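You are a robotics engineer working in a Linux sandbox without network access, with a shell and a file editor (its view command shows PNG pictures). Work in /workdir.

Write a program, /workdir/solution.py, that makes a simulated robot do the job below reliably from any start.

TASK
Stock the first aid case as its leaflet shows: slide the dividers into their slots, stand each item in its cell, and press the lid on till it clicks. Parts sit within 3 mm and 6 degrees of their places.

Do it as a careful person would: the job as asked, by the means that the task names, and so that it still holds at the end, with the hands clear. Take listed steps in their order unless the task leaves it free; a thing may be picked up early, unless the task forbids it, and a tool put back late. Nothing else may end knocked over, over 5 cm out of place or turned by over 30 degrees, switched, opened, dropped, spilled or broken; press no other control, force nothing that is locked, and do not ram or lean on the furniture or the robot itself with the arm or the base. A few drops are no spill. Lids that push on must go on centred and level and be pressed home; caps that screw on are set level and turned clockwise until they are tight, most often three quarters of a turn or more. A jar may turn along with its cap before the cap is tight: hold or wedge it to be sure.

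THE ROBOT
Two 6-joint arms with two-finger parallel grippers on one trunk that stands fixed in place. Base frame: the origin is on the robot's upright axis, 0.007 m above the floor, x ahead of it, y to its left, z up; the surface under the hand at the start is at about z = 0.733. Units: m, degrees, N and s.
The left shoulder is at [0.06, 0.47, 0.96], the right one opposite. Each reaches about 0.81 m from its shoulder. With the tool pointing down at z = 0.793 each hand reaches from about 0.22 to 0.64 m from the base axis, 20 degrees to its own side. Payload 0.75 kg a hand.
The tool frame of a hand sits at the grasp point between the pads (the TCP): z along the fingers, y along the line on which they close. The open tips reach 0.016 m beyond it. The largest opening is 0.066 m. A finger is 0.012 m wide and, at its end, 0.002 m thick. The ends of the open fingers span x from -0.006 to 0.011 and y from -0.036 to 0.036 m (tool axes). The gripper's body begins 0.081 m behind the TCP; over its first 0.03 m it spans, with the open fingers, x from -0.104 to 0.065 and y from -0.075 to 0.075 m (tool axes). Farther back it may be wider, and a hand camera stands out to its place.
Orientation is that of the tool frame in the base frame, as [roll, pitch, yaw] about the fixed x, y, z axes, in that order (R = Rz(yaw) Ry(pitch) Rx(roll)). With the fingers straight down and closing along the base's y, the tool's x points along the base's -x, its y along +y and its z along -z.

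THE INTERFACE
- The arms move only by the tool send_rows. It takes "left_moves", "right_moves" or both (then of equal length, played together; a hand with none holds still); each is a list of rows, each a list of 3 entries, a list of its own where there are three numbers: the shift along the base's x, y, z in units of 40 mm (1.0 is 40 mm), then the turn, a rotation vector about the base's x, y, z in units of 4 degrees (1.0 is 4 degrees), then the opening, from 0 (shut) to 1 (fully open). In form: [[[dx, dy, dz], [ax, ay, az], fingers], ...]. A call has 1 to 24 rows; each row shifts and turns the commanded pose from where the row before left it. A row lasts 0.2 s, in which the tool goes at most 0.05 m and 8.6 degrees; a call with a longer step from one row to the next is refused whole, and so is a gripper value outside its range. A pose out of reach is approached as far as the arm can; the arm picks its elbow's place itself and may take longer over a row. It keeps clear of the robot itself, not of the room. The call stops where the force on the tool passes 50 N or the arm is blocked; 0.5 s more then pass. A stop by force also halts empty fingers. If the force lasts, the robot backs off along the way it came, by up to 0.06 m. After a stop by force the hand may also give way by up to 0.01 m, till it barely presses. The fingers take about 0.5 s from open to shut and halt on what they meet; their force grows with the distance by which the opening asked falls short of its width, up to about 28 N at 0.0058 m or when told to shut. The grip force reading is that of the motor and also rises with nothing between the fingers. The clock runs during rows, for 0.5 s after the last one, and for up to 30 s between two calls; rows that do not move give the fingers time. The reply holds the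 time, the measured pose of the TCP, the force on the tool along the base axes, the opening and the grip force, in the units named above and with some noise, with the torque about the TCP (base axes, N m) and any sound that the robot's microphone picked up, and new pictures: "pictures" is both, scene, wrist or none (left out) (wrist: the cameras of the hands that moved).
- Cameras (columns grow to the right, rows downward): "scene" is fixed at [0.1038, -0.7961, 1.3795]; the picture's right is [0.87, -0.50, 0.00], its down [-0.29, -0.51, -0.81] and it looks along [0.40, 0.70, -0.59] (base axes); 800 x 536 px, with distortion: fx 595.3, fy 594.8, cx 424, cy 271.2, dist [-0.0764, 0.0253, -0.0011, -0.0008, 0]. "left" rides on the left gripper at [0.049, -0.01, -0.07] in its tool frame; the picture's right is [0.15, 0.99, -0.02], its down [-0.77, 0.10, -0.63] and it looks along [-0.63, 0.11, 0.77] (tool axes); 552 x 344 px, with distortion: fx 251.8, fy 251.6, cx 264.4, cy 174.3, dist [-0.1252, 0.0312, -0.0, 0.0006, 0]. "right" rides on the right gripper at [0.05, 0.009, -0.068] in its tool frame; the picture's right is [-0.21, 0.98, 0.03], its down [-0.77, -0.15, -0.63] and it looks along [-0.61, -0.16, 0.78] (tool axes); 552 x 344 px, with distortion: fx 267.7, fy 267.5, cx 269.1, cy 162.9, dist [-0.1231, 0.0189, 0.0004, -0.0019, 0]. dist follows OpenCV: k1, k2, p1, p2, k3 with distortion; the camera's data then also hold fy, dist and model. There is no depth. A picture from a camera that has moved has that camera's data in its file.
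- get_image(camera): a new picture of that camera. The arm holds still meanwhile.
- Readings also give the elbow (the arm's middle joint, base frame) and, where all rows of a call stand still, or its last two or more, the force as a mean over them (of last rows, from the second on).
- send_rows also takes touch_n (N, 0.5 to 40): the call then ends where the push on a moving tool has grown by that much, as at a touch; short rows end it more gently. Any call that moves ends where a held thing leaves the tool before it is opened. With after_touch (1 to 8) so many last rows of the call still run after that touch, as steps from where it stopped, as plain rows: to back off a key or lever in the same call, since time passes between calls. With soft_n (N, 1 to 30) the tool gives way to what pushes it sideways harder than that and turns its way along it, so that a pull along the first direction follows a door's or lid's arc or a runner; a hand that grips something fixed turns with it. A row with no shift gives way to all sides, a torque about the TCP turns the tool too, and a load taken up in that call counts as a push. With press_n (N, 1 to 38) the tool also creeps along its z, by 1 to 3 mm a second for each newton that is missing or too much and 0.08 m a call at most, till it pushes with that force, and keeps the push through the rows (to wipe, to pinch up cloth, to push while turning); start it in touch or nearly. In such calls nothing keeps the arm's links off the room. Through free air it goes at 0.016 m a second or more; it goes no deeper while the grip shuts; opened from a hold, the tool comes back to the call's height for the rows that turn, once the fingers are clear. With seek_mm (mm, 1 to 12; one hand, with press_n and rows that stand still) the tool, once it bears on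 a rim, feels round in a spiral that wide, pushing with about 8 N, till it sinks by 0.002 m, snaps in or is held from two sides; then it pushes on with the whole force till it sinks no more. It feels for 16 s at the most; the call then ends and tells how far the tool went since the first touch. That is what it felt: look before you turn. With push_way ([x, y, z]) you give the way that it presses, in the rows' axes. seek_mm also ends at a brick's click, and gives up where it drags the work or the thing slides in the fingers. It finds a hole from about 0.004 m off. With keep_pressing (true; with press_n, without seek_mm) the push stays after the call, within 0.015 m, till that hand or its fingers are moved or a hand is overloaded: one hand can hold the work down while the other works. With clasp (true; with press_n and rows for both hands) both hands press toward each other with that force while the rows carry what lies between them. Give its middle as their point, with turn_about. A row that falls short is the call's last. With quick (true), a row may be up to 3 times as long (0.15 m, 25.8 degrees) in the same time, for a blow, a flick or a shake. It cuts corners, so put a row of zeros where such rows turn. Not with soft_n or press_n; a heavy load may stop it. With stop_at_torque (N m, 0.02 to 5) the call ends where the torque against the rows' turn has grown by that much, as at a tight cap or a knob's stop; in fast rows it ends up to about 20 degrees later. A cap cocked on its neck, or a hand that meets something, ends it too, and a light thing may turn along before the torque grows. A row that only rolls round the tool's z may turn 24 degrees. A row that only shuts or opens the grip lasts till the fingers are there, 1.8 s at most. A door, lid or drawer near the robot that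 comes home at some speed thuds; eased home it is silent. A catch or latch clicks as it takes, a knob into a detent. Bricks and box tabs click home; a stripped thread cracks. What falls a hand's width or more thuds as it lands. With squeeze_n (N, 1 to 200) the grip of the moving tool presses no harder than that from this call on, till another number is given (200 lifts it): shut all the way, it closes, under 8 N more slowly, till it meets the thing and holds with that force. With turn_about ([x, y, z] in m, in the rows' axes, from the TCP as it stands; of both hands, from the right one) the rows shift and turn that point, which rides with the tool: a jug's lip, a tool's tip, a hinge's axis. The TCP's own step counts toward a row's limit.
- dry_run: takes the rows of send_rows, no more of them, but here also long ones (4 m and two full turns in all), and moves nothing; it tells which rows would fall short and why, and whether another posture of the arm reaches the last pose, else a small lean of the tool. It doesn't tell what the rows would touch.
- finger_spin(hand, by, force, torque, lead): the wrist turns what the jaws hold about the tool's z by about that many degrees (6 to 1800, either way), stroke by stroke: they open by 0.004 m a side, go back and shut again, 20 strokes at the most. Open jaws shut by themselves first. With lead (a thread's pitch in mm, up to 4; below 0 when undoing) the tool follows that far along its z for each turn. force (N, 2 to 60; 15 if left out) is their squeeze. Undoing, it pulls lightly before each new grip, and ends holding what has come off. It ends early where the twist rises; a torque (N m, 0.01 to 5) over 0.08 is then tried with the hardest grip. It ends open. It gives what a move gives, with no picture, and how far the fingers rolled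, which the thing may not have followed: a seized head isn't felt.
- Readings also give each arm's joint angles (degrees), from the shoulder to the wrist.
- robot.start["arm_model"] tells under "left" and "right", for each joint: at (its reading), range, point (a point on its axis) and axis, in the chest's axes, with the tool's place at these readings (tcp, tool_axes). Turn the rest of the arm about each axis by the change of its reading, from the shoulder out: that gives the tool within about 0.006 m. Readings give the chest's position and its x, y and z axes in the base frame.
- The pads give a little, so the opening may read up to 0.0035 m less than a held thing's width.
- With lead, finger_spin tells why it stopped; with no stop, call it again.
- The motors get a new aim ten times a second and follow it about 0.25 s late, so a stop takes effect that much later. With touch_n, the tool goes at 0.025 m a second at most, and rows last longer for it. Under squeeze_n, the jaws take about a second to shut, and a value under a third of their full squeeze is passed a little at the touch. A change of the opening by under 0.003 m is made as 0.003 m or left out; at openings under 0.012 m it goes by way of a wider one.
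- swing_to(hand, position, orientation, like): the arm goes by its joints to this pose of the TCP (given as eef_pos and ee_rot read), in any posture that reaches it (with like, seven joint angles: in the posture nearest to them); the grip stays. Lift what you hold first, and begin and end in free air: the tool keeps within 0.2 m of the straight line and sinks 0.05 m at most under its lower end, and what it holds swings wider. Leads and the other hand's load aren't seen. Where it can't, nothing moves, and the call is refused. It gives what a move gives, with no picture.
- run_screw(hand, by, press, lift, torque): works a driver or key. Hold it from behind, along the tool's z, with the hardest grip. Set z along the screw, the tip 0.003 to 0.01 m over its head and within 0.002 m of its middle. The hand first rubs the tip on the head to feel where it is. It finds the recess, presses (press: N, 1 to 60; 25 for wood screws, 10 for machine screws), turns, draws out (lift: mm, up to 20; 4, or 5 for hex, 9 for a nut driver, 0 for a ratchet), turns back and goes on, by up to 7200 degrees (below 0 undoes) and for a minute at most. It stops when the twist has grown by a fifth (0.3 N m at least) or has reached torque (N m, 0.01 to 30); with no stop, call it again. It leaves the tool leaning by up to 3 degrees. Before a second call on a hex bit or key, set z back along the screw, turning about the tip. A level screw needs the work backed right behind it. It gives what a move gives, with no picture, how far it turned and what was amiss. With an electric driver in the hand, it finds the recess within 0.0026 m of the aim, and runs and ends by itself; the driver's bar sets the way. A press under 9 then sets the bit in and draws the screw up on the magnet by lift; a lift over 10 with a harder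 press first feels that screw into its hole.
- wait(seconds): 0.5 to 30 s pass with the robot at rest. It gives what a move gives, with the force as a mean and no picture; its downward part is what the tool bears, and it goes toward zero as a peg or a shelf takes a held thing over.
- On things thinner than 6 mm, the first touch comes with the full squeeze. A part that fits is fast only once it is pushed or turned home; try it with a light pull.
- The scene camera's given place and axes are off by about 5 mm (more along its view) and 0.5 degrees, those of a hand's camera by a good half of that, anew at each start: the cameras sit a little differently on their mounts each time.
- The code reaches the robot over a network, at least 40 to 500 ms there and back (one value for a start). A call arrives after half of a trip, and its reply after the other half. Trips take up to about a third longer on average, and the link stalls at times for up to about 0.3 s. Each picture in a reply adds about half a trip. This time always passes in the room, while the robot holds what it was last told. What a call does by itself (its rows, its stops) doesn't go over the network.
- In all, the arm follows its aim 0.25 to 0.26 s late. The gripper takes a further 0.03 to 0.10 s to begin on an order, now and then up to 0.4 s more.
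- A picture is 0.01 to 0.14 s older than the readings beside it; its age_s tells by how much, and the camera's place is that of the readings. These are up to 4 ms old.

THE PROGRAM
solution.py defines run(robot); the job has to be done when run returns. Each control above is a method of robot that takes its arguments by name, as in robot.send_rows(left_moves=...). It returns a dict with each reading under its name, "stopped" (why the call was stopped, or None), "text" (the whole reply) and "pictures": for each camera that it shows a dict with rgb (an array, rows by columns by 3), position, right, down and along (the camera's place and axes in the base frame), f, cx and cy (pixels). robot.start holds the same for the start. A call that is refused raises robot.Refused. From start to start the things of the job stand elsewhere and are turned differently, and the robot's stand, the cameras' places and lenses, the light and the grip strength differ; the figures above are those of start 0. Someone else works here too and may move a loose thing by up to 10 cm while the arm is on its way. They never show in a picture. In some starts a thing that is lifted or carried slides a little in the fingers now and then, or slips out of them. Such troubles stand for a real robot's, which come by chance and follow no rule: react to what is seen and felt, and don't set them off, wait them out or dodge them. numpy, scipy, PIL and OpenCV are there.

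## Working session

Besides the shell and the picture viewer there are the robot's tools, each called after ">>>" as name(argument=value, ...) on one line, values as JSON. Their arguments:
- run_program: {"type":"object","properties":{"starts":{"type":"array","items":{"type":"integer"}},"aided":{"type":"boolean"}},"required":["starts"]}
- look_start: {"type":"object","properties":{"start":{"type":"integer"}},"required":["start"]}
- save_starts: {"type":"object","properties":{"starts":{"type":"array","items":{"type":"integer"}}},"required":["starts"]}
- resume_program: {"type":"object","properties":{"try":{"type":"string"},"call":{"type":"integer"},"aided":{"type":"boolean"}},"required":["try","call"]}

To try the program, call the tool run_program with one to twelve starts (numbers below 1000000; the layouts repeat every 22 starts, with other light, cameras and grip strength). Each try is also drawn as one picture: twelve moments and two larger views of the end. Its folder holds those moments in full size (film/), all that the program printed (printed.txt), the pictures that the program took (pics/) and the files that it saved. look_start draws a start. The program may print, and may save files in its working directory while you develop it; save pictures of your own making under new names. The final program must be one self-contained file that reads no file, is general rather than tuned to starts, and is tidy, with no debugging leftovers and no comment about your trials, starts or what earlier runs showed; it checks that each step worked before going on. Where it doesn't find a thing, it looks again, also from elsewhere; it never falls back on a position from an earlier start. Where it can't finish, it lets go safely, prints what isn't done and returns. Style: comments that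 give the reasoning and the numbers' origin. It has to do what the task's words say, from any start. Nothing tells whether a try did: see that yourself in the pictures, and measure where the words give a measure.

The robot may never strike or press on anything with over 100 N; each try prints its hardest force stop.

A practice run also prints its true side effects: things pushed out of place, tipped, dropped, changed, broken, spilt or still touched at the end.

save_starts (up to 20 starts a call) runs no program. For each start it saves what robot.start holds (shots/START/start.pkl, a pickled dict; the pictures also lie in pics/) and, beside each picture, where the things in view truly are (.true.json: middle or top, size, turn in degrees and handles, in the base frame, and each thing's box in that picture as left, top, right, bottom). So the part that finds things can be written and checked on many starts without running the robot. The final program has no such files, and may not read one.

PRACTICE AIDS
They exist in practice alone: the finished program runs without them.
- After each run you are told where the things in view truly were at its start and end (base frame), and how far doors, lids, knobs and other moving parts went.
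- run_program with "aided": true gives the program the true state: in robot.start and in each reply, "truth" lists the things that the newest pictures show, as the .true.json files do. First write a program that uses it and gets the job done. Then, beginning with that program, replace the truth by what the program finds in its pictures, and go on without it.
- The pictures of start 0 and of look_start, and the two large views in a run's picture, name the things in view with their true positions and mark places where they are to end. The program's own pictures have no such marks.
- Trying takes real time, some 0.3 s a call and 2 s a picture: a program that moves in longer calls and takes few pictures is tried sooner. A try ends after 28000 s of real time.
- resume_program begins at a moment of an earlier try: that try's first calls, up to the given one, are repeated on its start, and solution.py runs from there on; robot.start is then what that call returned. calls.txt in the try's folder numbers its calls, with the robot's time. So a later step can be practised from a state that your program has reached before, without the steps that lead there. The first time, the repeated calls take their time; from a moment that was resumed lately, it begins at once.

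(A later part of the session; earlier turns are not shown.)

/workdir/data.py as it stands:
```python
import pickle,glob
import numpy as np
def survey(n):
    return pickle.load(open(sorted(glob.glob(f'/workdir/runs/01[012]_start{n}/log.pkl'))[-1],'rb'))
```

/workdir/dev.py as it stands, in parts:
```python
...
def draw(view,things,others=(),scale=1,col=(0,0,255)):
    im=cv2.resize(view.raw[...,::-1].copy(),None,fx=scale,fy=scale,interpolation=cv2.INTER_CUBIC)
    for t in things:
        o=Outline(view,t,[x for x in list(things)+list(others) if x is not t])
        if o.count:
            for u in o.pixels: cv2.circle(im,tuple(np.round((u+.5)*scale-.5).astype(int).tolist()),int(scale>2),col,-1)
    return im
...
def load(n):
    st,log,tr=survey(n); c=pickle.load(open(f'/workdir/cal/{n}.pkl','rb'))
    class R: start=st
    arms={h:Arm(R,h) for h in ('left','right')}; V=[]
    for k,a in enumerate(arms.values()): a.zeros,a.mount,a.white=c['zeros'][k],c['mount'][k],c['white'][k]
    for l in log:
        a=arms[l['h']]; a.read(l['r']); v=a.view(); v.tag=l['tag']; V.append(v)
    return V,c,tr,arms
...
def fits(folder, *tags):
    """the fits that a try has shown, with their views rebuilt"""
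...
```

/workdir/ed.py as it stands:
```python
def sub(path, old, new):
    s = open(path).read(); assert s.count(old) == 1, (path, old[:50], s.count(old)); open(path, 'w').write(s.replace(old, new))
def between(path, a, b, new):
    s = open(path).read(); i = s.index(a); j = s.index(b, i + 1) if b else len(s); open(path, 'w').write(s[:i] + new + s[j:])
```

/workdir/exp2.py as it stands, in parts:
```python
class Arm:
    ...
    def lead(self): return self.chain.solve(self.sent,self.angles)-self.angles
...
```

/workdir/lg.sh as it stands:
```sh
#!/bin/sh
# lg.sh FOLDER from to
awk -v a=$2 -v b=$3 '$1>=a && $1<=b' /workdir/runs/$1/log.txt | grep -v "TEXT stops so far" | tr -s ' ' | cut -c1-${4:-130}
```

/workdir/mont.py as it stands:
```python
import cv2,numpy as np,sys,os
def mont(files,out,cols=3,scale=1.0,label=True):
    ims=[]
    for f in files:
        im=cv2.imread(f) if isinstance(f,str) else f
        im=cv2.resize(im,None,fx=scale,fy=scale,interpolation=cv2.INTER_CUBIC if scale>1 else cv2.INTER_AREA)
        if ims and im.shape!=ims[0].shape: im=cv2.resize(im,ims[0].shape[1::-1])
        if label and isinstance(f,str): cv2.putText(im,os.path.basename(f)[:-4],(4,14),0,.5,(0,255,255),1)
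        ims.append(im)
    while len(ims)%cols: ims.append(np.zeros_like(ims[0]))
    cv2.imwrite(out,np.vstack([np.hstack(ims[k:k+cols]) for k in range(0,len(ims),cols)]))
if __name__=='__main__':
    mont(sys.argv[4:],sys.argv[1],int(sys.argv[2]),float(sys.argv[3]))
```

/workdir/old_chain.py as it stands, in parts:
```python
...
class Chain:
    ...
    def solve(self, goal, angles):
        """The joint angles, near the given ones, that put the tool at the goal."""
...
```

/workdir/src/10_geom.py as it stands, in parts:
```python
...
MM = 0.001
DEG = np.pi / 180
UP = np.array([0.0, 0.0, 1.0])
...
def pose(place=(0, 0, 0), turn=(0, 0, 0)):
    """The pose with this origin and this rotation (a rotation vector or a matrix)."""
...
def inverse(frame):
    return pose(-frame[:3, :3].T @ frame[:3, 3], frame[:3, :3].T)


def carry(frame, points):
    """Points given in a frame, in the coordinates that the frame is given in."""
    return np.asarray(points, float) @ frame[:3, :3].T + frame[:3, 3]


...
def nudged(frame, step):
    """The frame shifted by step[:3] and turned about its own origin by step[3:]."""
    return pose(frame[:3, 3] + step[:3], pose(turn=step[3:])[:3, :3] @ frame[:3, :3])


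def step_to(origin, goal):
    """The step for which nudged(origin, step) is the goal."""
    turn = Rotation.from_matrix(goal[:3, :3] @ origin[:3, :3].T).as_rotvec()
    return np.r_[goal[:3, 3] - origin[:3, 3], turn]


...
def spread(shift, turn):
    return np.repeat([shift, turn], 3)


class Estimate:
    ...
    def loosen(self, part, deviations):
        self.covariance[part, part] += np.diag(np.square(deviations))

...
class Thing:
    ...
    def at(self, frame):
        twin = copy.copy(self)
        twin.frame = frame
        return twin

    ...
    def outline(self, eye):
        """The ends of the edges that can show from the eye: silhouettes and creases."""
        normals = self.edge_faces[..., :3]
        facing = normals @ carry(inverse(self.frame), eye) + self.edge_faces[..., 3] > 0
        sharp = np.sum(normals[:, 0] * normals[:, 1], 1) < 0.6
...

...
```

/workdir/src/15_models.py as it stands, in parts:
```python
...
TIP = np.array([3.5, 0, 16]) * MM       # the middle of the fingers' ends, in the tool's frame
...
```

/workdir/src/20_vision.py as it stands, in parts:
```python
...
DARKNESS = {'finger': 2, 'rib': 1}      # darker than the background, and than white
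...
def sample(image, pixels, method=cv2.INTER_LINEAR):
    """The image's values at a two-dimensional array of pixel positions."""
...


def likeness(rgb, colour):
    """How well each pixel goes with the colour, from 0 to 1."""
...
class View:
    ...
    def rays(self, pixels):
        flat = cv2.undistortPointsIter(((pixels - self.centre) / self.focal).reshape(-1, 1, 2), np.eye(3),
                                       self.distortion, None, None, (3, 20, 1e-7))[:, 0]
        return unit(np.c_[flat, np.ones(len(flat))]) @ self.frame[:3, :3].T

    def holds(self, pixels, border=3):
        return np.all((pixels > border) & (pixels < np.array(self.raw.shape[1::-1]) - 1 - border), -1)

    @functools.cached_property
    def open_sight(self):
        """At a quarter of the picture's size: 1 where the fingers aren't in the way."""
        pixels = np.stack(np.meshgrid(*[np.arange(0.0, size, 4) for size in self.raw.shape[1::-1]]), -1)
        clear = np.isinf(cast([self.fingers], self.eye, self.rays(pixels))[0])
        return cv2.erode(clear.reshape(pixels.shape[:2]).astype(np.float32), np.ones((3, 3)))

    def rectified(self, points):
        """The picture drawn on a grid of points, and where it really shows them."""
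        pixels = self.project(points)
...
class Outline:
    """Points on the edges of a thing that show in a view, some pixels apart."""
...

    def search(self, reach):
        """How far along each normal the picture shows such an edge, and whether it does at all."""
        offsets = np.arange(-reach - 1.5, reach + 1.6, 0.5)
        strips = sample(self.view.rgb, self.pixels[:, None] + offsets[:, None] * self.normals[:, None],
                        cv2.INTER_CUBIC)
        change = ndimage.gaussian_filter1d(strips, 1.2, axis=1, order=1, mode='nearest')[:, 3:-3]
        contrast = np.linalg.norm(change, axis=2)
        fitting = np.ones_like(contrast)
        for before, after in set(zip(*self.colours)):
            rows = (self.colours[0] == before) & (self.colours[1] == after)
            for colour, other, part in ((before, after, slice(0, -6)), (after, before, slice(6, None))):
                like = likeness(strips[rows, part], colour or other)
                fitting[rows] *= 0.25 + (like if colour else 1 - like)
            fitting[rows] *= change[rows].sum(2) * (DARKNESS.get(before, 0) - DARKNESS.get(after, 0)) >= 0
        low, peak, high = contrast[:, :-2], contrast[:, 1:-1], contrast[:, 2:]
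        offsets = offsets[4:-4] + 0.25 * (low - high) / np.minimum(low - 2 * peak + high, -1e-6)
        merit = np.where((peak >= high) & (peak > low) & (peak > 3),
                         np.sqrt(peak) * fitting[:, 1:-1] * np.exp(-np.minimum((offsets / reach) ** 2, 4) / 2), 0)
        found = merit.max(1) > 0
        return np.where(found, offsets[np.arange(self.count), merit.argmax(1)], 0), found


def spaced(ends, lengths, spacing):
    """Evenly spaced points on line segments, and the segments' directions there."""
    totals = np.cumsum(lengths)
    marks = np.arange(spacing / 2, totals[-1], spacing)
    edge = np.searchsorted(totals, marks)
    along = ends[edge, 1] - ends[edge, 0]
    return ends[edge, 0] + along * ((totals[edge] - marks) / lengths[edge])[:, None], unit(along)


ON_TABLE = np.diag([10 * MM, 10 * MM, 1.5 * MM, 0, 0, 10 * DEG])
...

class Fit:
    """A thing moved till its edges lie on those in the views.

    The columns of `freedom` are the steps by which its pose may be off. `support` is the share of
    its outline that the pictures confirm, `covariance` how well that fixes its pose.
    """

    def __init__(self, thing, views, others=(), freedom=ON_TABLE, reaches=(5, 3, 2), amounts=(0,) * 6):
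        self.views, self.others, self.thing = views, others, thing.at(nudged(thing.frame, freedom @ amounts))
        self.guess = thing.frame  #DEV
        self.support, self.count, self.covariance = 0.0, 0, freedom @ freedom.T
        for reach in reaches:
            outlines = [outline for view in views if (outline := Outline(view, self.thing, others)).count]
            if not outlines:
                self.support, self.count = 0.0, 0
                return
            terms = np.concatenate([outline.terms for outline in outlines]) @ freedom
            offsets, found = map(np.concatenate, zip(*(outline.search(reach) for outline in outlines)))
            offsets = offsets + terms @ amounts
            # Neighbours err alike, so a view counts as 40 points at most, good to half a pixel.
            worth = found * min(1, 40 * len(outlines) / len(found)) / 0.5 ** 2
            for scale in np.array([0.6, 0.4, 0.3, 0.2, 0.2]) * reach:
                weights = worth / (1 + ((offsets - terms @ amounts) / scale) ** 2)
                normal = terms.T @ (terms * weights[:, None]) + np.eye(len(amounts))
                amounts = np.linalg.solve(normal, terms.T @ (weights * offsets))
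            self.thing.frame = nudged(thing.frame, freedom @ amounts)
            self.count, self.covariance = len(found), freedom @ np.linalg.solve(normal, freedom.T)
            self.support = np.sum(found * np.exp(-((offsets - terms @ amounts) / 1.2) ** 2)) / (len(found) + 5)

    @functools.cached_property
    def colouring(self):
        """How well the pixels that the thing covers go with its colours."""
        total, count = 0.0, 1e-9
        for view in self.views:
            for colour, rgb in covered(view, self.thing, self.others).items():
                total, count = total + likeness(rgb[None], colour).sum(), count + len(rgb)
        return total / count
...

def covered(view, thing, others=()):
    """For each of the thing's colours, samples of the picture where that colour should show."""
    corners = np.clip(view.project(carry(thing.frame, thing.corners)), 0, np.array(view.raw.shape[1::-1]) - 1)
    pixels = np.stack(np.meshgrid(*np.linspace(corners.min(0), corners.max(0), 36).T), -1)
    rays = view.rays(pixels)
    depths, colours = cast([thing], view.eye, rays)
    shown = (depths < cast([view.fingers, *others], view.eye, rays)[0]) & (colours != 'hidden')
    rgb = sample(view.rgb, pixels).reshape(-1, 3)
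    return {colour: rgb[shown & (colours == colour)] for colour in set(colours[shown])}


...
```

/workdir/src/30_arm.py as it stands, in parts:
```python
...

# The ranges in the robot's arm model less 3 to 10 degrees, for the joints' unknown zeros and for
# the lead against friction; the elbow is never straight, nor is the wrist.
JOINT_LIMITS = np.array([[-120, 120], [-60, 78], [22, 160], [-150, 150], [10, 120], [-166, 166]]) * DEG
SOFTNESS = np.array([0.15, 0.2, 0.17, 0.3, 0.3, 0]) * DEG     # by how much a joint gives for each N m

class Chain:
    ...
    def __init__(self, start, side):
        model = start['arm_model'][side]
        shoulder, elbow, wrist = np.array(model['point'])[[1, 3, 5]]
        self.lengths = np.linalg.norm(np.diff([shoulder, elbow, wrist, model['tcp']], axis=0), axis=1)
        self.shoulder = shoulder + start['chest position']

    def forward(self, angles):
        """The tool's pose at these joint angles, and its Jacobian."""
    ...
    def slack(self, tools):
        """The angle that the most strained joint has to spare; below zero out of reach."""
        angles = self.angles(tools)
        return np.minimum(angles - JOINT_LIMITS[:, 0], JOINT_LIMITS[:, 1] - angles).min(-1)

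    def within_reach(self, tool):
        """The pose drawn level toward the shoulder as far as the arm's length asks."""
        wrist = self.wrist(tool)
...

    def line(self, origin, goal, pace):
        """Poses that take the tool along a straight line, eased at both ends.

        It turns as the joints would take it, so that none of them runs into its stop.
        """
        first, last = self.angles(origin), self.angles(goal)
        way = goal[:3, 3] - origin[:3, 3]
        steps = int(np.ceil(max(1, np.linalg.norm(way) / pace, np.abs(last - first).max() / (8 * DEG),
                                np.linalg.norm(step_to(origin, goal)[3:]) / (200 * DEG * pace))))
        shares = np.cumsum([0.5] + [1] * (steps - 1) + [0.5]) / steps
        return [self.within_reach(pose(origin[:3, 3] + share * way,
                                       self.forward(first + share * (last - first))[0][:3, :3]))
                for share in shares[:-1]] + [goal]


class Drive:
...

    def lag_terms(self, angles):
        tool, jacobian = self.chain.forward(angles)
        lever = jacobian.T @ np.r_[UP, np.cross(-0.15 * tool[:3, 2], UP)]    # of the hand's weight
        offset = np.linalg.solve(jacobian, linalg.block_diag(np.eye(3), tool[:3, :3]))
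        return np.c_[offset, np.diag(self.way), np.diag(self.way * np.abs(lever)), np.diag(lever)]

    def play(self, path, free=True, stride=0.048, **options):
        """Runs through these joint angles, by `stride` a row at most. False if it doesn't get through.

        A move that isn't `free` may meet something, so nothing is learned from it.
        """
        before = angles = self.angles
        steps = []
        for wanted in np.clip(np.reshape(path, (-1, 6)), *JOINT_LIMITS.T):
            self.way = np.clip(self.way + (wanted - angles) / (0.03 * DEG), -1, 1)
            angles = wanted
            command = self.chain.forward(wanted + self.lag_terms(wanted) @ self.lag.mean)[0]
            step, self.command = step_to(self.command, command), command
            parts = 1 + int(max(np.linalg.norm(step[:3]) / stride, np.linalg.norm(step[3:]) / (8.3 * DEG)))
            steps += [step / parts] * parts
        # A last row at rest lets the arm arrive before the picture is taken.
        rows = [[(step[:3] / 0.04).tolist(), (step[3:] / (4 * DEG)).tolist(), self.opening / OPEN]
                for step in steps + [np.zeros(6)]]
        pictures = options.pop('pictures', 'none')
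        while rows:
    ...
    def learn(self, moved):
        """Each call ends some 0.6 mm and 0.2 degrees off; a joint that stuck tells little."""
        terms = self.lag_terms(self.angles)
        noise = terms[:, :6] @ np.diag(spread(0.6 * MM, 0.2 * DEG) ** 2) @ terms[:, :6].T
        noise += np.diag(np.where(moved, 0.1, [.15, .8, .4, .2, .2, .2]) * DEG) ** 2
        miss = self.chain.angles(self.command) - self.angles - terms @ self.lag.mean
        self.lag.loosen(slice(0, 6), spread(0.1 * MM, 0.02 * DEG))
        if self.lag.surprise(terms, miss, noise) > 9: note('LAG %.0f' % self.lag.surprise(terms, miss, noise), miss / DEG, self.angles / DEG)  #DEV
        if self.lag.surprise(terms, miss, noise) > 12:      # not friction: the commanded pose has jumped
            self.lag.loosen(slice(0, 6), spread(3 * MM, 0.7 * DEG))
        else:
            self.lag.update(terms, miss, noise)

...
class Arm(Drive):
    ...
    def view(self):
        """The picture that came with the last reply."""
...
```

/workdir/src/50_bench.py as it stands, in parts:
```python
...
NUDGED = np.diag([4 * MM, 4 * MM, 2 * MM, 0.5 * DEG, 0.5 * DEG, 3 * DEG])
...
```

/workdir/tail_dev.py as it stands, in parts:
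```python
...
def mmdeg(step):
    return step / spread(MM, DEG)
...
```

View /workdir/v/a.png

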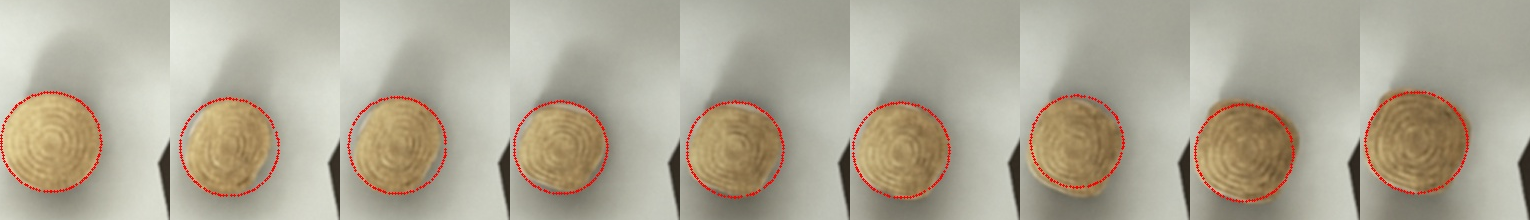

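```bash
cd /workdir
export OMP_NUM_THREADS=1 OPENBLAS_NUM_THREADS=1
python3 - <<'E'
import pickle
st=pickle.load(open('shots/0/start.pkl','rb')); print(st['arm_model']['left']['range'], st['arm_model']['right']['range'])
from ed import *
p='src/30_arm.py'
between(p,"# The ranges in the robot's arm model","SOFTNESS =",'''# The ranges in the robot's arm model, a little less for the lead against friction; neither the elbow
# nor the wrist gets straight. Plans keep a reserve for corrections; the elbow's is 15 mm of reach.
JOINT_LIMITS = np.array([[-122, 122], [-60, 80.5], [10, 165], [-154, 154], [7, 123], [-169, 169]]) * DEG
RESERVE = np.array([2, 2.5, 17, 4, 4, 5]) * DEG
''')
sub(p,'''        """The angle that the most strained joint has to spare; below zero out of reach."""
        angles = self.angles(tools)
        return np.minimum(angles - JOINT_LIMITS[:, 0], JOINT_LIMITS[:, 1] - angles).min(-1)''',
'''        """The angle that the most strained joint has to spare beyond its reserve."""
        angles = self.angles(tools)
        return (np.minimum(angles - JOINT_LIMITS[:, 0], JOINT_LIMITS[:, 1] - angles) - RESERVE).min(-1)''')
sub(p,'''        shares = np.cumsum([0.5] + [1] * (steps - 1) + [0.5]) / steps
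        return [self.within_reach(pose(origin[:3, 3] + share * way,
                                       self.forward(first + share * (last - first))[0][:3, :3]))
                for share in shares[:-1]] + [goal]''','''        return [self.within_reach(pose(origin[:3, 3] + share * way,
                                       self.forward(first + share * (last - first))[0][:3, :3]))
                for share in np.cumsum([0.5] + [1] * (steps - 1) + [0.5]) / steps]''')
between(p,"    def lag_terms","    def play",'''    def lead(self, angles):
        """The command that brings the arm to these angles, and how it changes with the lag's numbers."""
        tool, jacobian = self.chain.forward(angles)
        lever = jacobian.T @ np.r_[UP, np.cross(-0.15 * tool[:3, 2], UP)]    # of the hand's weight
        joints = np.c_[np.diag(self.way), np.diag(self.way * np.abs(lever)), np.diag(lever)]
        shift, turn, lags = np.split(self.lag.mean, [3, 6])
        return (pose(shift) @ self.chain.forward(angles + joints @ lags)[0] @ pose(turn=turn),
                np.c_[linalg.block_diag(np.eye(3), tool[:3, :3]), jacobian @ joints])

''')
sub(p,"command = self.chain.forward(wanted + self.lag_terms(wanted) @ self.lag.mean)[0]","command = self.lead(wanted)[0]")
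between(p,"        terms = self.lag_terms(self.angles)","        self.lag.loosen(slice(0, 6), spread(0.1",'''        command, terms = self.lead(self.angles)
        sticking = self.chain.forward(self.angles)[1] * np.where(moved, 0.1, [.15, .8, .4, .2, .2, .2]) * DEG
        noise = np.diag(spread(0.6 * MM, 0.2 * DEG) ** 2) + sticking @ sticking.T
        miss = step_to(command, self.command)
''')
sub(p,"miss / DEG, self.angles / DEG)  #DEV","mmdeg(miss), self.angles / DEG)  #DEV")
E
cat t_plan.py; cat ev.py | head -50
```

```text
[[-175.0, 175.0], [-104.0, 70.0], [0.0, 0.0], [2.0, 178.0], [-175.0, 175.0], [-105.0, 126.0], [-175.0, 175.0]] [[-175.0, 175.0], [-104.0, 70.0], [0.0, 0.0], [2.0, 178.0], [-175.0, 175.0], [-105.0, 126.0], [-175.0, 175.0]]
from dev import *
import dev; dev.note=lambda *a:0
L=pickle.load(open('cal/leaflets.pkl','rb')); P={p.name:p for p in ITEMS+[LID]}; P['case divider']=DIVIDER
for n in map(int,sys.argv[1:]):
    V,c,tr,arms=load(n); z=c['case'][2,3]; T=pickle.load(open(f'cal/trays{n}.pkl','rb')); trays=[TRAYS[h].at(upright(*T[h][:2,3],z,yaw_of(T[h]))) for h in T]
    loose=[P[t[0]].at(t[1]) for t in pickle.load(open(f'cal/things{n}.pkl','rb')) if t[3]>.5]
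    for v in V:
        if v.tag=='leaflet':
            r=read_drawing(v,Fit(LEAFLET.at(L[n]),[v],(),np.diag(spread(3*MM,.5*DEG)),(3,2)).thing)
            if r: seats=r
    case=CASE.at(c['case']); fix=trays+[LEAFLET.at(L[n])]; t0=time.time()
    borders=ConvexHull(np.concatenate([carry(t.frame,t.corners) for t in (*trays,case)])[:,:2]).equations
    print(n,end=':')
    for tasks in ([(arms['right'],p,s) for p,s in seats[:8]],[(arms['left'],p,s) for p,s in seats[8:]]+[(arms['right'],LID,LID_SEAT)]):
        ob=Terrain(0,fix+loose+[t.at(pose((0,.007,0))@t.frame) for t in trays if t.place[1]<case.place[1] and len(tasks)==8]); S=plan_station(case,tasks,ob,borders); S=case.frame if S is None else S
        r=ob.room(np.array([case.frame]+plan_slide(case.frame,S,ob)),FOOT)/MM; print(' room %.0f %.0f'%(r[0],r[1:].min()),end='')
        m=min(plan_move(a,case,[S],Terrain(z,fix+loose)).cost for a in arms.values())
        print(' ',S[:2,3],'%.0f'%(yaw_of(S)/DEG),'max %.1f move %.1f'%(max(least_effort(S[None],*t)[0] for t in tasks),m),end='')
        case=CASE.at(S); loose=[t for t in loose if t.name!='divider']
    print('  %.1fs'%(time.time()-t0))
"""ev.py FOLDER: things that moved by themselves, and slips in the hand (aided tries)"""
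import sys, pickle, glob, numpy as np
from scipy.optimize import linear_sum_assignment as lsa
from scipy.spatial.transform import Rotation
def inhand(t, r, s): return Rotation.from_euler('xyz', r[s + '_ee_rot'], degrees=True).inv().apply(np.subtract(t['centre'], r[s + '_eef_pos']))
mm = lambda v: str((np.array(v) * 1000).round().astype(int).tolist()).replace(' ', '')
for fo in (f.split('/')[-1] for a in sys.argv[1:] for f in sorted(glob.glob('/workdir/runs/' + a + '*' * ('start' not in a)))):
    start, R = pickle.load(open(f'/workdir/runs/{fo}/replies.pkl', 'rb')); last = start['truth']; prev = start; out = []
    for i, (_, k, r) in enumerate(R, 1):
        T = r.get('truth') or last; case = [t for t in T + last if t['name'] == 'first aid case'][:1]
        gripped = lambda t, d: [s for s in ('left', 'right') if r[s + '_finger_gap'] < .05 and np.linalg.norm(inhand(t, r, s)) < d]
        sliding = case and any(abs(r[s + '_finger_gap'] - .0198) < .002 or abs(r[s + '_finger_gap'] - .003) < .002 and r[s + '_eef_pos'][2] - case[0]['centre'][2] < .024 for s in gripped(case[0], .16))
        for name in {t['name'] for t in T}:
            A, B = ([t for t in X if t['name'] == name] for X in (last, T))
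            if not A or len(A) != len(B): continue
            D = np.array([[np.linalg.norm(np.subtract(a['centre'], b['centre'])) for b in B] for a in A])
            for a, b in zip(*lsa(D ** .5)):
                held = [s for s in gripped(B[b], .04) if np.linalg.norm(inhand(A[a], prev, s)) < .04]
                incase = case and name != 'first aid case' and np.linalg.norm(np.subtract(A[a]['centre'], case[0]['centre'])) < .135 and abs(A[a]['centre'][2] - B[b]['centre'][2]) < .003
                if held and not sliding:
                    d = inhand(B[b], r, held[0]) - inhand(A[a], prev, held[0])
                    if np.linalg.norm(d) > .003 + .04 * D[a, b]: out.append('%d %s slides %s' % (i, name[:12], mm(d)))
                elif D[a, b] > .006 and not incase and not (sliding and name == 'first aid case'): out.append('%d %s %s->%s t%s' % (i, name[:12], mm(A[a]['centre']), mm(B[b]['centre']), B[b].get('tilt')))
        last, prev = T, r
    print(fo, '; '.join(out[:14]))
```

```bash
cd /workdir && export OMP_NUM_THREADS=1 OPENBLAS_NUM_THREADS=1
python3 - <<'E'
from ed import *
p='src/20_vision.py'
between(p,"    def search(self, reach):","def spaced",'''    def edges(self, reach):
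        """Along each normal: offsets, the contrast of an edge there (or 0), and how well its colours fit."""
        offsets = np.arange(-reach - 1.5, reach + 1.6, 0.5)
        strips = sample(self.view.rgb, self.pixels[:, None] + offsets[:, None] * self.normals[:, None],
                        cv2.INTER_CUBIC)
        change = ndimage.gaussian_filter1d(strips, 1.2, axis=1, order=1, mode='nearest')[:, 3:-3]
        contrast = np.linalg.norm(change, axis=2)
        fitting = np.ones_like(contrast)
        for before, after in set(zip(*self.colours)):
            rows = (self.colours[0] == before) & (self.colours[1] == after)
            for colour, other, part in ((before, after, slice(0, -6)), (after, before, slice(6, None))):
                like = likeness(strips[rows, part], colour or other)
                fitting[rows] *= 0.2 + 0.8 * (like if colour else 1 - like)
            fitting[rows] *= change[rows].sum(2) * (DARKNESS.get(before, 0) - DARKNESS.get(after, 0)) >= 0
        low, peak, high = contrast[:, :-2], contrast[:, 1:-1], contrast[:, 2:]
        between = np.clip(0.25 * (low - high) / np.minimum(low - 2 * peak + high, -1e-6), -0.25, 0.25)
        return offsets[4:-4] + between, peak * ((peak >= high) & (peak > low) & (peak > 3)), fitting[:, 1:-1]

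    def search(self, reach):
        """How far along each normal the likeliest edge lies, and how well its colours fit (0 for none)."""
        offsets, contrast, fitting = self.edges(reach)
        best = np.arange(self.count), (np.sqrt(contrast) * fitting * np.exp(-(offsets / reach) ** 2 / 2)).argmax(1)
        return offsets[best], fitting[best] * (contrast[best] > 0)


''')
between(p,"class Fit:","    @functools.cached_property\n    def colouring",'''class Fit:
    """A thing moved till its edges lie on those in the views.

    The columns of `freedom` are the steps by which its pose may be off. `support` is the share of
    its outline that the pictures confirm, `covariance` how well that fixes its pose.
    """

    def __init__(self, thing, views, others=(), freedom=ON_TABLE, reaches=(5, 3, 2), amounts=(0,) * 6):
        self.views, self.others, self.thing = views, others, thing.at(nudged(thing.frame, freedom @ amounts))
        self.guess = thing.frame  #DEV
        for reach in reaches:
            self.support, self.merit, self.count, self.covariance = 0.0, 0.0, 0, freedom @ freedom.T
            if not (outlines := outlines_of(self.thing, views, others)):
                return
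            terms = np.concatenate([outline.terms for outline in outlines]) @ freedom
            offsets, fitting = map(np.concatenate, zip(*(outline.search(reach) for outline in outlines)))
            offsets, self.count = offsets + terms @ amounts, len(terms)
            # Neighbours err alike, so a view counts as 40 points at most, good to half a pixel.
            worth = (fitting > 0) * min(1, 40 * len(outlines) / self.count) / 0.5 ** 2
            for scale in np.array([0.6, 0.4, 0.3, 0.2, 0.2]) * reach:
                weights = worth / (1 + ((offsets - terms @ amounts) / scale) ** 2)
                normal = terms.T @ (terms * weights[:, None]) + np.eye(6)
                amounts = np.linalg.solve(normal, terms.T @ (weights * offsets))
            self.thing.frame = nudged(thing.frame, freedom @ amounts)
            self.covariance = freedom @ np.linalg.solve(normal, freedom.T)
            hits = np.exp(-((offsets - terms @ amounts) / 1.2) ** 2) / (self.count + 5)
            self.support, self.merit = hits @ (fitting > 0), hits @ np.sqrt(fitting) - unlikelihood(amounts)

''')
sub(p,'''def covered(view''','''def unlikelihood(amounts):
    return 0.015 * np.log1p(np.square(amounts)).sum(-1)


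def best_fit(thing, views, others, freedom):
    """A fit that isn't caught by stray edges: a swarm of poses settles on ever less blurred ones."""
    starts = [np.zeros(6)]
    if outlines := outlines_of(thing, views, others):
        terms = np.concatenate([outline.terms for outline in outlines]) @ freedom
        reach = int(np.clip(2 * np.linalg.norm(terms, axis=1).mean(), 8, 48))
        _, contrast, fitting = map(np.concatenate, zip(*(outline.edges(reach) for outline in outlines)))
        chance = np.random.default_rng(0)
        rows = chance.permutation(len(terms))[:250]
        terms, marks = terms[rows], np.pad(np.sqrt(fitting * np.minimum(contrast / 8, 1))[rows], ((0, 0), (9, 9)))
        swarms = chance.normal(size=(6, 200, 6)) * np.linspace(0.4, 1.4, 6)[:, None, None]
        for blur in np.geomspace(reach / 5, 0.8, 12):
            size = 2 * int(3 * blur) + 1
            hill = np.exp(-np.linspace(-1.5, 1.5, size) ** 2)[None] - 1
            blurred = ndimage.grey_dilation(marks, structure=hill, mode='constant')
            cells = np.clip((2 * swarms @ terms.T + marks.shape[1] / 2).astype(int), 0, marks.shape[1] - 1)
            scores = blurred[np.arange(len(terms)), cells].mean(2) - unlikelihood(swarms)
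            fittest = np.take_along_axis(swarms, np.argsort(-scores)[:, :20, None], 1)
            scatter = np.linalg.cholesky(np.linalg.inv(12 * terms.T @ terms / len(terms) / blur ** 2 + 4 * np.eye(6)))
            swarms = np.tile(fittest, (1, 10, 1)) + chance.normal(size=swarms.shape) @ scatter.T
        for start in fittest[np.argsort(-scores.max(1))[:4], 0]:
            if np.all(np.abs((starts - start) @ terms.T).mean(1) > 0.7):
                starts.append(start)
    return max((Fit(thing, views, others, freedom, (4, 3, 2), start) for start in starts), key=lambda fit: fit.merit)


def covered(view''')
sub(p,'''def spaced(ends''','''def outlines_of(thing, views, others):
    return [outline for view in views if (outline := Outline(view, thing, others)).count]


def spaced(ends''')
E
cat > t_best.py <<'E'
from dev import *
import os
np.set_printoptions(precision=1)
def mmdeg(s): return s/spread(MM,DEG)
def held_freedom(view,guess,dev):
    axes=view.tool[:3,:3]; fr=linalg.block_diag(axes,axes); fr[:3,3:]=np.cross(axes.T,guess.place-carry(view.tool,TIP)).T
    return fr*dev
tag=sys.argv[1]; out=[]; ims=[]; T=0
for fo in sorted(f.split('/')[1] for a in sys.argv[2:] for f in glob.glob(f'runs/{a}*/fits.pkl')):
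    for f in fits(fo,tag):
        g=f.thing.at(f.guess); v=f.views[0]
        fr={'held':held_freedom(v,g,np.array([4*MM,.5*MM,4*MM,2*DEG,6*DEG,3*DEG])),'before':NUDGED,'case':np.diag(spread(5*MM,1.5*DEG)),'after':np.diag([3*MM,3*MM,.7*MM,DEG,DEG,3*DEG])}[tag]
        old=Fit(f.thing,f.views,f.others,fr*.01,(2,)); t=time.time(); new=best_fit(g,f.views,f.others,fr); T+=time.time()-t
        new2=Fit(new.thing,f.views,f.others,fr*.01,(2,))
        d=np.linalg.norm(new.thing.place-f.thing.place)/MM; out.append((old.merit,new2.merit,d))
        if d>1.5:
            print(fo[:3]+fo[9:],f.call,f.name[:10],'m %.2f->%.2f s %.2f->%.2f d%.1f'%(old.merit,new2.merit,old.support,new.support,d),mmdeg(step_to(np.eye(4),inverse(g.frame)@new.thing.frame)))
            ims.append(np.hstack([draw(v,[f.thing],f.others),draw(v,[new.thing],f.others)]))
o=np.array(out); print(len(o),'mean merit %.3f %.3f'%(o[:,0].mean(),o[:,1].mean()),'time %.2f'%(T/len(o)))
for i,im in enumerate(ims): cv2.imwrite(f'/tmp/b{i}.png',im)
E
python3 t_best.py held 022 2>&1 | tail -50
```

```text
0221 54 divider m 0.60->0.59 s 0.72->0.65 d3.0 [ 1.3  1.   1.9  0.6 -2.1  0.9]
0221 73 divider m 0.57->0.63 s 0.65->0.77 d1.5 [-1.1 -0.2 -0.3 -0.1  1.6 -0.5]
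0221 243 exam glove m 0.56->0.59 s 0.70->0.75 d2.2 [-2.7 -0.3  2.2 -0.4  1.1  0.5]
0221 244 exam glove m 0.52->0.52 s 0.77->0.68 d2.3 [ 0.2  0.1 -0.   0.1 -0.1  0.3]
02260 189 exam glove m 0.59->0.60 s 0.74->0.75 d1.7 [-0.8 -0.6 -0.3 -0.9  0.4  0.3]
02260 190 exam glove m 0.58->0.57 s 0.72->0.71 d1.8 [-0.  -0.5  0.  -0.3  0.1 -0.4]
02260 237 cold spray m 0.38->0.44 s 0.48->0.61 d5.2 [-6.  -0.1  5.5 -0.1  0.7  2.7]
02260 238 cold spray m 0.36->0.47 s 0.48->0.64 d5.2 [-6.  -0.1  5.6  0.1  0.7 -0.9]
02260 244 cold spray m 0.23->0.26 s 0.37->0.38 d4.1 [ 3.3 -0.3  0.5 -1.  -3.8 -0.7]
02260 255 cold spray m 0.18->0.20 s 0.32->0.36 d6.1 [ 3.8  0.1  0.3  0.4 -4.7  0.1]
02260 256 cold spray m 0.19->0.25 s 0.33->0.33 d7.3 [-1.   0.6  7.1  0.5  0.3  0.1]
02261 360 elastic ba m 0.23->0.28 s 0.41->0.41 d2.1 [ 0.2 -0.5 -3.4 -1.   0.2 -0. ]
02262 55 divider m 0.30->0.28 s 0.51->0.41 d7.3 [-0.4 -1.7  2.4 -1.9  0.8  2.1]
02263 270 alcohol wi m 0.44->0.54 s 0.77->0.74 d2.9 [ 0.1 -1.2  2.2 -1.3 -0.7 -0.1]
02263 340 gauze pad  m 0.32->0.40 s 0.47->0.53 d8.5 [-3.1  0.5  7.   0.9 -2.5  0.4]
02263 344 gauze pad  m 0.13->0.31 s 0.26->0.41 d8.0 [-6.6  1.  -2.5  1.5 -0.5  2.6]
02263 345 gauze pad  m 0.13->0.23 s 0.24->0.33 d8.0 [-7.9  0.6  2.7  0.8  6.   2.2]
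02263 352 gauze pad  m 0.19->0.31 s 0.27->0.37 d8.9 [-5.7  2.4  4.3  3.9 -0.6  0.9]
02263 353 gauze pad  m 0.17->0.28 s 0.25->0.39 d4.6 [-6.   0.5  5.7  0.7 -0.3  1. ]
02264 226 iodine bot m 0.39->0.41 s 0.58->0.56 d1.7 [ 0.5  0.5  1.2  1.1 -2.  -0.5]
02264 227 iodine bot m 0.41->0.44 s 0.61->0.59 d1.9 [ 0.5  0.1  1.5  0.7 -2.3  0.5]
02264 292 eye wash b m 0.38->0.42 s 0.49->0.58 d4.5 [-4.3 -0.   3.6 -0.2  1.   0. ]
02264 293 eye wash b m 0.44->0.47 s 0.56->0.57 d2.5 [-3.8  0.6  3.7  0.3  0.4 -0.8]
02264 359 elastic ba m 0.09->0.12 s 0.17->0.21 d7.5 [ 3.9 -1.1  5.1 -1.6 -0.1  0.3]
02264 360 elastic ba m 0.22->0.23 s 0.31->0.29 d11.0 [-8.2 -1.1  2.8 -1.3 11.3  0.2]
226 mean merit 0.597 0.603 time 0.04
```

```bash
cd /workdir && python3 mont.py v/a.png 1 1 /tmp/b7.png /tmp/b14.png /tmp/b3.png /tmp/b21.png 2>&1 | tail -3; ls -la v/a.png
```

```text
-rw-r--r-- 1 agent agent 2212918 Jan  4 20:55 v/a.png
```

View /workdir/v/a.png

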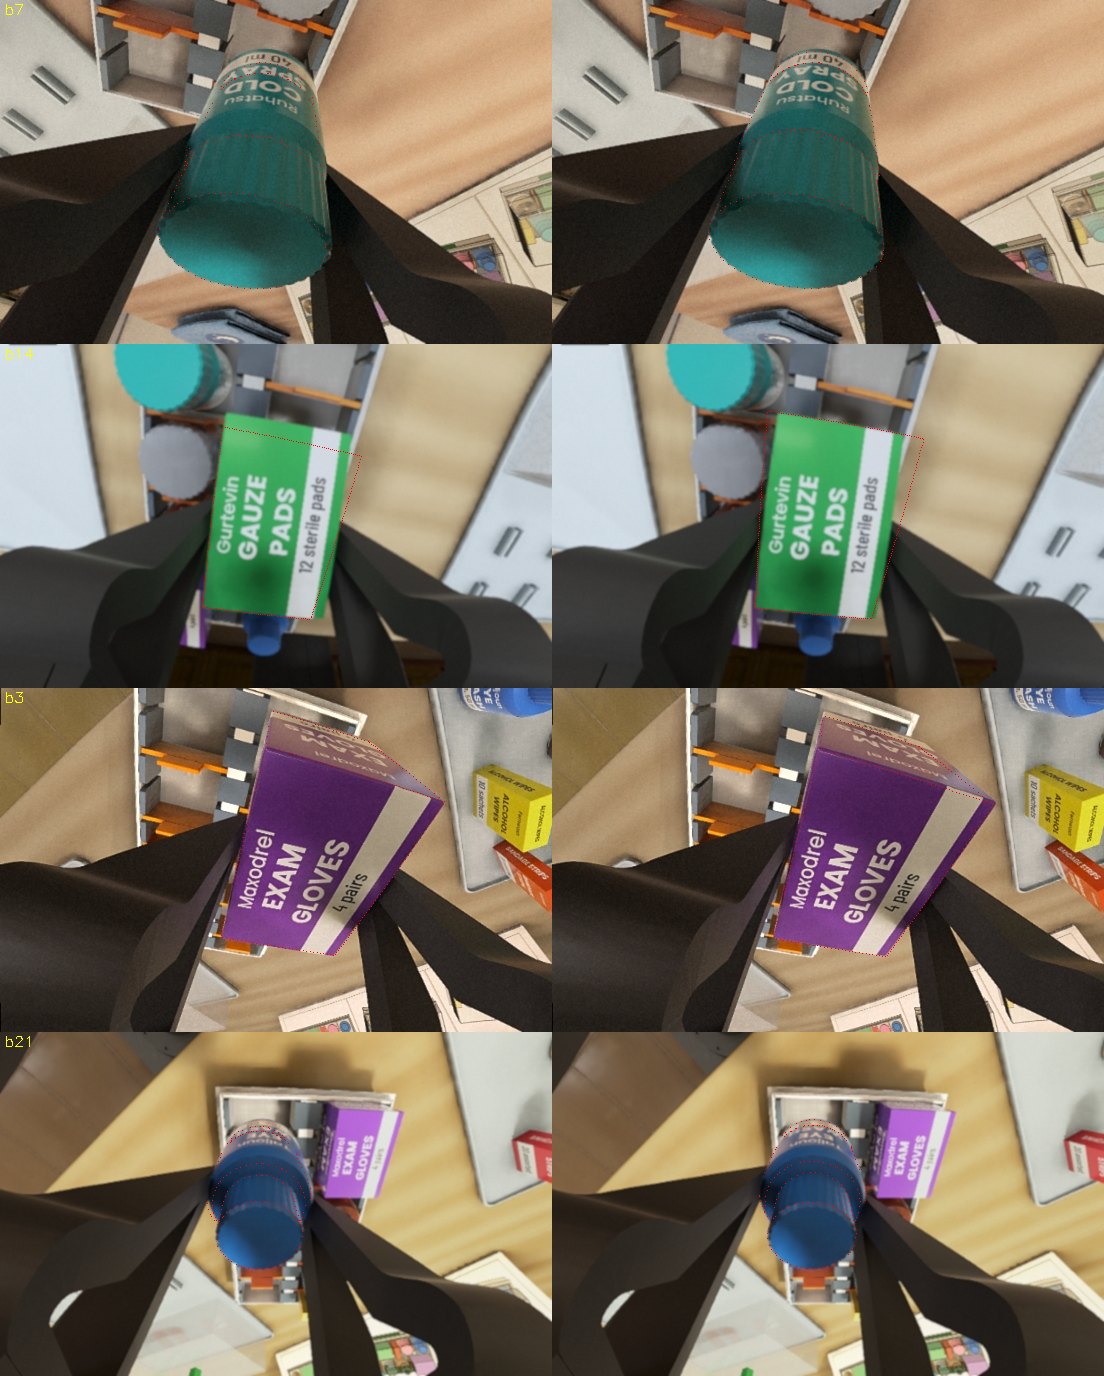

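```bash
cd /workdir && export OMP_NUM_THREADS=1 OPENBLAS_NUM_THREADS=1; ./lg.sh 022_start63 331 341 170; cat > t_b2.py <<'E'
from dev import *
np.set_printoptions(precision=1)
def mmdeg(s): return s/spread(MM,DEG)
def held_freedom(view,guess,dev):
    axes=view.tool[:3,:3]; fr=linalg.block_diag(axes,axes); fr[:3,3:]=np.cross(axes.T,guess.place-carry(view.tool,TIP)).T
    return fr*dev
ims=[]
for f in fits('022_start63','held','before'):
    if f.call not in (332,333,339,340): continue
    g=f.thing.at(f.guess); v=f.views[0]
    for dev in ([4,.5,4,2,6,3],[4,1,4,3,6,5],[5,2,5,5,8,8]):
        fr=held_freedom(v,g,np.array(dev)*spread(MM,DEG)); new=best_fit(g,f.views,f.others,fr)
        print(f.call,f.tag,dev,'m %.2f s %.2f c %.2f'%(new.merit,new.support,new.colouring),mmdeg(step_to(np.eye(4),inverse(g.frame)@new.thing.frame)))
    ims.append(np.hstack([draw(v,[f.thing],f.others),draw(v,[new.thing],f.others)]))
cv2.imwrite('v/a.png',np.vstack(ims))
E
python3 t_b2.py 2>&1 | tail -20
```

```text
332 fit case (439.0 44.3 732.8 y-12.5 t0.2) s0.76 c0.95 n366
332 surprise 0.6 (439.0 44.3 732.7 y-12.5 t0.1) s0.77
332 fit after (417.5 12.2 738.1 y-11.7 t0.2) s0.86 c0.94 n109
332 SEAT bandage strip box [-1.6 -0.9 -0.6 0. 0.3 0.8] s0.86
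332 truth bandage strip box [-13. -36.9 39. ] tilt 0 yaw 1 mine [-13.9 -36. 38.4] tilt 0.3 yaw 0.8
332 CHECKPOINT 3 cpu 67
332 take gauze pad box left (579.2 267.9 732.9 y-118.2 t0.0) cost 1.4 tip [ 0. 0. 37.] axis [-17.4 0. -98.5]
333 fit before (579.6 266.9 735.9 y-118.1 t0.1) s0.93 c0.67 n203
333 shift [ 0.4 -1. 3. -0.1 0. 0.1]
336 feel [ 0.1 -0.3 0.2 0. -0.1 -0.1]
337 gap 42.8 9.1
339 fit held (467.2 39.4 832.7 y167.6 t1.1) s0.79 c0.66 n296
339 in hand [-0.4 0. -0. -0.1 1.1 0.2] [79, 77, 79, 69, 79, 79, 79, 78, 77, 67]
339 fit case (439.8 43.5 732.7 y-12.5 t0.8) s0.71 c0.97 n167
339 surprise 2.5 (439.6 43.7 732.9 y-12.5 t0.4) s0.67
340 fit held (451.8 22.0 794.0 y166.4 t8.0) s0.49 c0.70 n230
340 in hand [ 3.3 -0.4 1.4 -0.1 -4. -1.7] [42, 42, 41, 49, 48, 36, 39, 43, 33, 44]
340 fit near (439.3 43.8 732.9 y-12.6 t0.3) s0.59 c0.88 n145
340 truth gauze pad box [ 20.2 -21. 91. ] tilt 24 yaw 2 mine [ 22.3 -20.6 88.2] tilt 4.8 yaw 0.7
333 before [4, 0.5, 4, 2, 6, 3] m 0.78 s 0.93 c 0.67 [ 0.7  1.4  3.   0.6 -0.1  0.1]
333 before [4, 1, 4, 3, 6, 5] m 0.78 s 0.93 c 0.67 [ 0.7  1.1  3.1  0.3 -0.1  0.1]
333 before [5, 2, 5, 5, 8, 8] m 0.78 s 0.93 c 0.67 [ 0.7  0.9  3.1  0.1 -0.1  0.1]
339 held [4, 0.5, 4, 2, 6, 3] m 0.58 s 0.79 c 0.66 [-0.4  0.1 -0.1 -0.   1.1  0.2]
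339 held [4, 1, 4, 3, 6, 5] m 0.58 s 0.79 c 0.66 [-0.4  0.1 -0.1  0.   1.1  0.2]
339 held [5, 2, 5, 5, 8, 8] m 0.58 s 0.79 c 0.66 [-0.4  0.2 -0.1  0.   1.1  0.2]
340 held [4, 0.5, 4, 2, 6, 3] m 0.36 s 0.53 c 0.68 [-3.1  0.5  7.   0.9 -2.5  0.4]
340 held [4, 1, 4, 3, 6, 5] m 0.49 s 0.72 c 0.72 [ 13.6   0.8   3.9   1.  -20.8   0.5]
340 held [5, 2, 5, 5, 8, 8] m 0.50 s 0.73 c 0.72 [ 13.7   1.    3.9   1.2 -20.8   0.6]
```

```bash
cd /workdir && export OMP_NUM_THREADS=1 OPENBLAS_NUM_THREADS=1; ./lg.sh 022_start60 229 238 150 | grep -v truth | tail -14; ./lg.sh 022_start64 284 292 150 | grep -v truth| tail -9;  for t in before after case; do echo $t; python3 t_best.py $t 022 2>&1 | tail -22; done
```

```text
230 SEAT cotton ball jar [-0.7 -2.5 -0.2 -0.3 0.6 -0.8] s0.61
230 CHECKPOINT 8 cpu 71
230 take cold spray can left (331.1 480.8 733.5 y-71.6 t0.0) cost 1.0 tip [ 0. 0. 37.] axis [ 17.4 0. -98.5]
231 fit before (331.9 477.4 731.1 y-71.9 t0.8) s0.57 c0.94 n153
231 shift [ 0.9 -3.4 -2.5 -0.5 -0.6 -0.4]
234 feel [-0.8 -0.2 -0.3 0. 0. -0.2]
235 gap 38.5 12.8
237 fit held (483.6 33.7 836.0 y-40.4 t1.6) s0.42 c0.92 n190
237 in hand [-1.1 1. 4.1 1.1 -1.5 -0. ] [35, 38, 31, 27, 28, 33, 33, 32, 33, 42]
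237 fit case (406.2 55.7 734.1 y-40.4 t0.7) s0.67 c0.95 n178
237 surprise 1.6 (406.4 55.7 733.7 y-40.4 t0.3) s0.65
238 fit held (487.2 35.9 822.0 y-40.5 t1.6) s0.45 c0.92 n188
238 in hand [-1.2 1.2 4.2 1.3 -1.3 0. ] [33, 37, 36, 28, 31, 35, 29, 34, 31, 45]
238 fit near (406.3 56.0 733.6 y-40.4 t0.3) s0.64 c0.96 n181
285 take eye wash bottle left (456.5 454.5 744.4 y-8.1 t0.0) cost 0.4 tip [ 0. 0. 37.] axis [ 0. 0. -100.]
286 fit before (460.5 455.4 741.1 y-7.9 t0.7) s0.56 c0.96 n173
286 shift [ 4.1 0.9 -3.3 0.4 -0.6 0.2]
289 feel [-0.3 -0.5 0.1 0.1 -0.2 0.2]
290 gap 37.6 12.9
292 fit held (319.4 62.5 842.9 y-55.4 t2.4) s0.47 c0.92 n180
292 in hand [ 0. -0.8 2.6 -0.9 -2.1 0. ] [38, 47, 46, 41, 34, 33, 45, 38, 40, 37]
292 fit case (418.5 25.0 744.6 y-40.4 t0.5) s0.69 c0.93 n280
292 surprise 2.0 (418.4 25.3 744.7 y-40.4 t0.1) s0.68
before
0221 237 exam glove m 0.57->0.67 s 0.64->0.85 d3.2 [ 2.5  0.7  0.7  0.4 -0.4 -0.3]
0221 414 lid m 0.54->0.53 s 0.69->0.68 d2.1 [-0.2  1.4  3.   0.3 -0.2  0.5]
0221 424 lid m 0.55->0.55 s 0.72->0.71 d2.3 [ 0.8  0.  -0.8  0.4 -0.2  0. ]
0221 432 lid m 0.54->0.53 s 0.70->0.71 d2.1 [ 1.  -0.9 -1.2  0.4 -0.1  0.1]
02260 231 cold spray m 0.50->0.61 s 0.57->0.75 d8.9 [-4.  -1.4  2.3  0.4  0.2 -0.6]
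02261 229 cotton bal m 0.45->0.54 s 0.59->0.75 d5.4 [-0.4  0.7 -0.  -0.4  0.6  0.4]
02263 244 cold spray m 0.45->0.52 s 0.55->0.70 d3.8 [ 0.4 -0.7  3.6  0.2  0.5  0.1]
02263 264 alcohol wi m 0.75->0.71 s 0.82->0.85 d2.0 [ 1.9  1.4  1.3 -0.1  0.1  0.6]
02264 286 eye wash b m 0.53->0.48 s 0.59->0.58 d3.9 [ 1.1  0.7 -0.7  0.2 -0.   0.4]
02269 268 alcohol wi m 0.44->0.46 s 0.50->0.53 d1.9 [ 1.  -0.9  0.4  0.1 -0.5 -0.1]
107 mean merit 0.701 0.704 time 0.05
after
0221 235 divider m 0.55->0.64 s 0.65->0.73 d2.4 [ 0.4  1.2  0.1  0.2 -0.7 -0.5]
0221 344 eye wash b m 0.53->0.55 s 0.59->0.63 d3.3 [-0.4  0.3  0.4 -0.4 -0.3 -0.2]
02260 93 divider m 0.74->0.75 s 0.78->0.81 d1.6 [-0.1  1.5  0.1  1.2 -0.1  0.2]
02261 369 elastic ba m 0.35->0.35 s 0.52->0.52 d8.4 [-0.5 -4.5  0.1  0.4  0.4 -0.3]
02263 95 divider m 0.50->0.50 s 0.63->0.61 d2.5 [-0.   0.9  0.   0.3 -0.1 -0.1]
02264 181 divider m 0.49->0.50 s 0.60->0.65 d2.4 [ 0.2  0.7  0.1 -0.2  0.3 -0.6]
02264 368 elastic ba m 0.16->0.21 s 0.27->0.38 d3.6 [ 4.9 -4.5  0.2  0.4  0.2 -0.4]
99 mean merit 0.612 0.622 time 0.04
case
0221 402 case m 0.69->0.67 s 0.72->0.73 d2.7 [ 0.9 -0.  -0.3  0.2 -0.4 -0.3]
0221 438 case m 0.00->0.00 s 0.00->0.00 d1.9 [0. 0. 0. 0. 0. 0.]
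0221 453 case m 0.65->0.00 s 0.81->0.00 d1.7 [0. 0. 0. 0. 0. 0.]
02212 131 case m 0.48->0.76 s 0.51->0.78 d2.2 [-0.5 -4.5  0.2  0.2  0.1  1.9]
02260 5 case m 0.61->0.77 s 0.64->0.82 d3.5 [-0.   0.   0.1 -0.   0.   0. ]
02260 244 case m 0.39->0.55 s 0.44->0.59 d2.1 [-6.1  0.1  0.4 -0.4  0.1  0.3]
02261 377 case m 0.00->0.00 s 0.00->0.00 d3.9 [0. 0. 0. 0. 0. 0.]
02261 394 case m 0.00->0.00 s 0.00->0.00 d2.0 [0. 0. 0. 0. 0. 0.]
02262 68 case m 0.15->0.17 s 0.18->0.21 d4.0 [-3.6  0.9 -3.8  0.   0.7  0. ]
02264 5 case m 0.63->0.79 s 0.65->0.85 d2.4 [-0.2  0.   0.2  0.   0.   0. ]
02264 27 case m 0.15->0.14 s 0.17->0.14 d4.3 [-3.1  3.2 -1.4  0.1  0.3  0.8]
02264 29 case m 0.48->0.70 s 0.52->0.72 d1.9 [ 1.6  6.4 -1.9 -0.2  0.1  0.4]
02264 33 case m 0.36->0.59 s 0.42->0.63 d7.1 [-0.2  4.7 -1.7 -0.3  0.2  0.1]
02264 42 case m 0.30->0.58 s 0.34->0.63 d1.8 [-0.   3.  -1.  -0.   0.5 -0.1]
02264 376 case m 0.00->0.00 s 0.00->0.00 d1.8 [0. 0. 0. 0. 0. 0.]
02264 390 case m 0.00->0.00 s 0.00->0.00 d5.0 [0. 0. 0. 0. 0. 0.]
02269 5 case m 0.67->0.83 s 0.69->0.87 d4.0 [-2.   0.8 -0.8 -0.4  0.3 -0.1]
02269 38 case m 0.35->0.66 s 0.36->0.68 d2.4 [-0.2 -0.   5.8  0.  -0.5  0.1]
02269 185 case m 0.48->0.56 s 0.50->0.61 d1.9 [-1.7 -0.2 -1.5  0.5  0.1 -0.1]
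02269 210 case m 0.61->0.69 s 0.63->0.78 d2.6 [ 1.2 -1.   2.4  0.3 -0.3 -0. ]
424 mean merit 0.708 0.711 time 0.11
```

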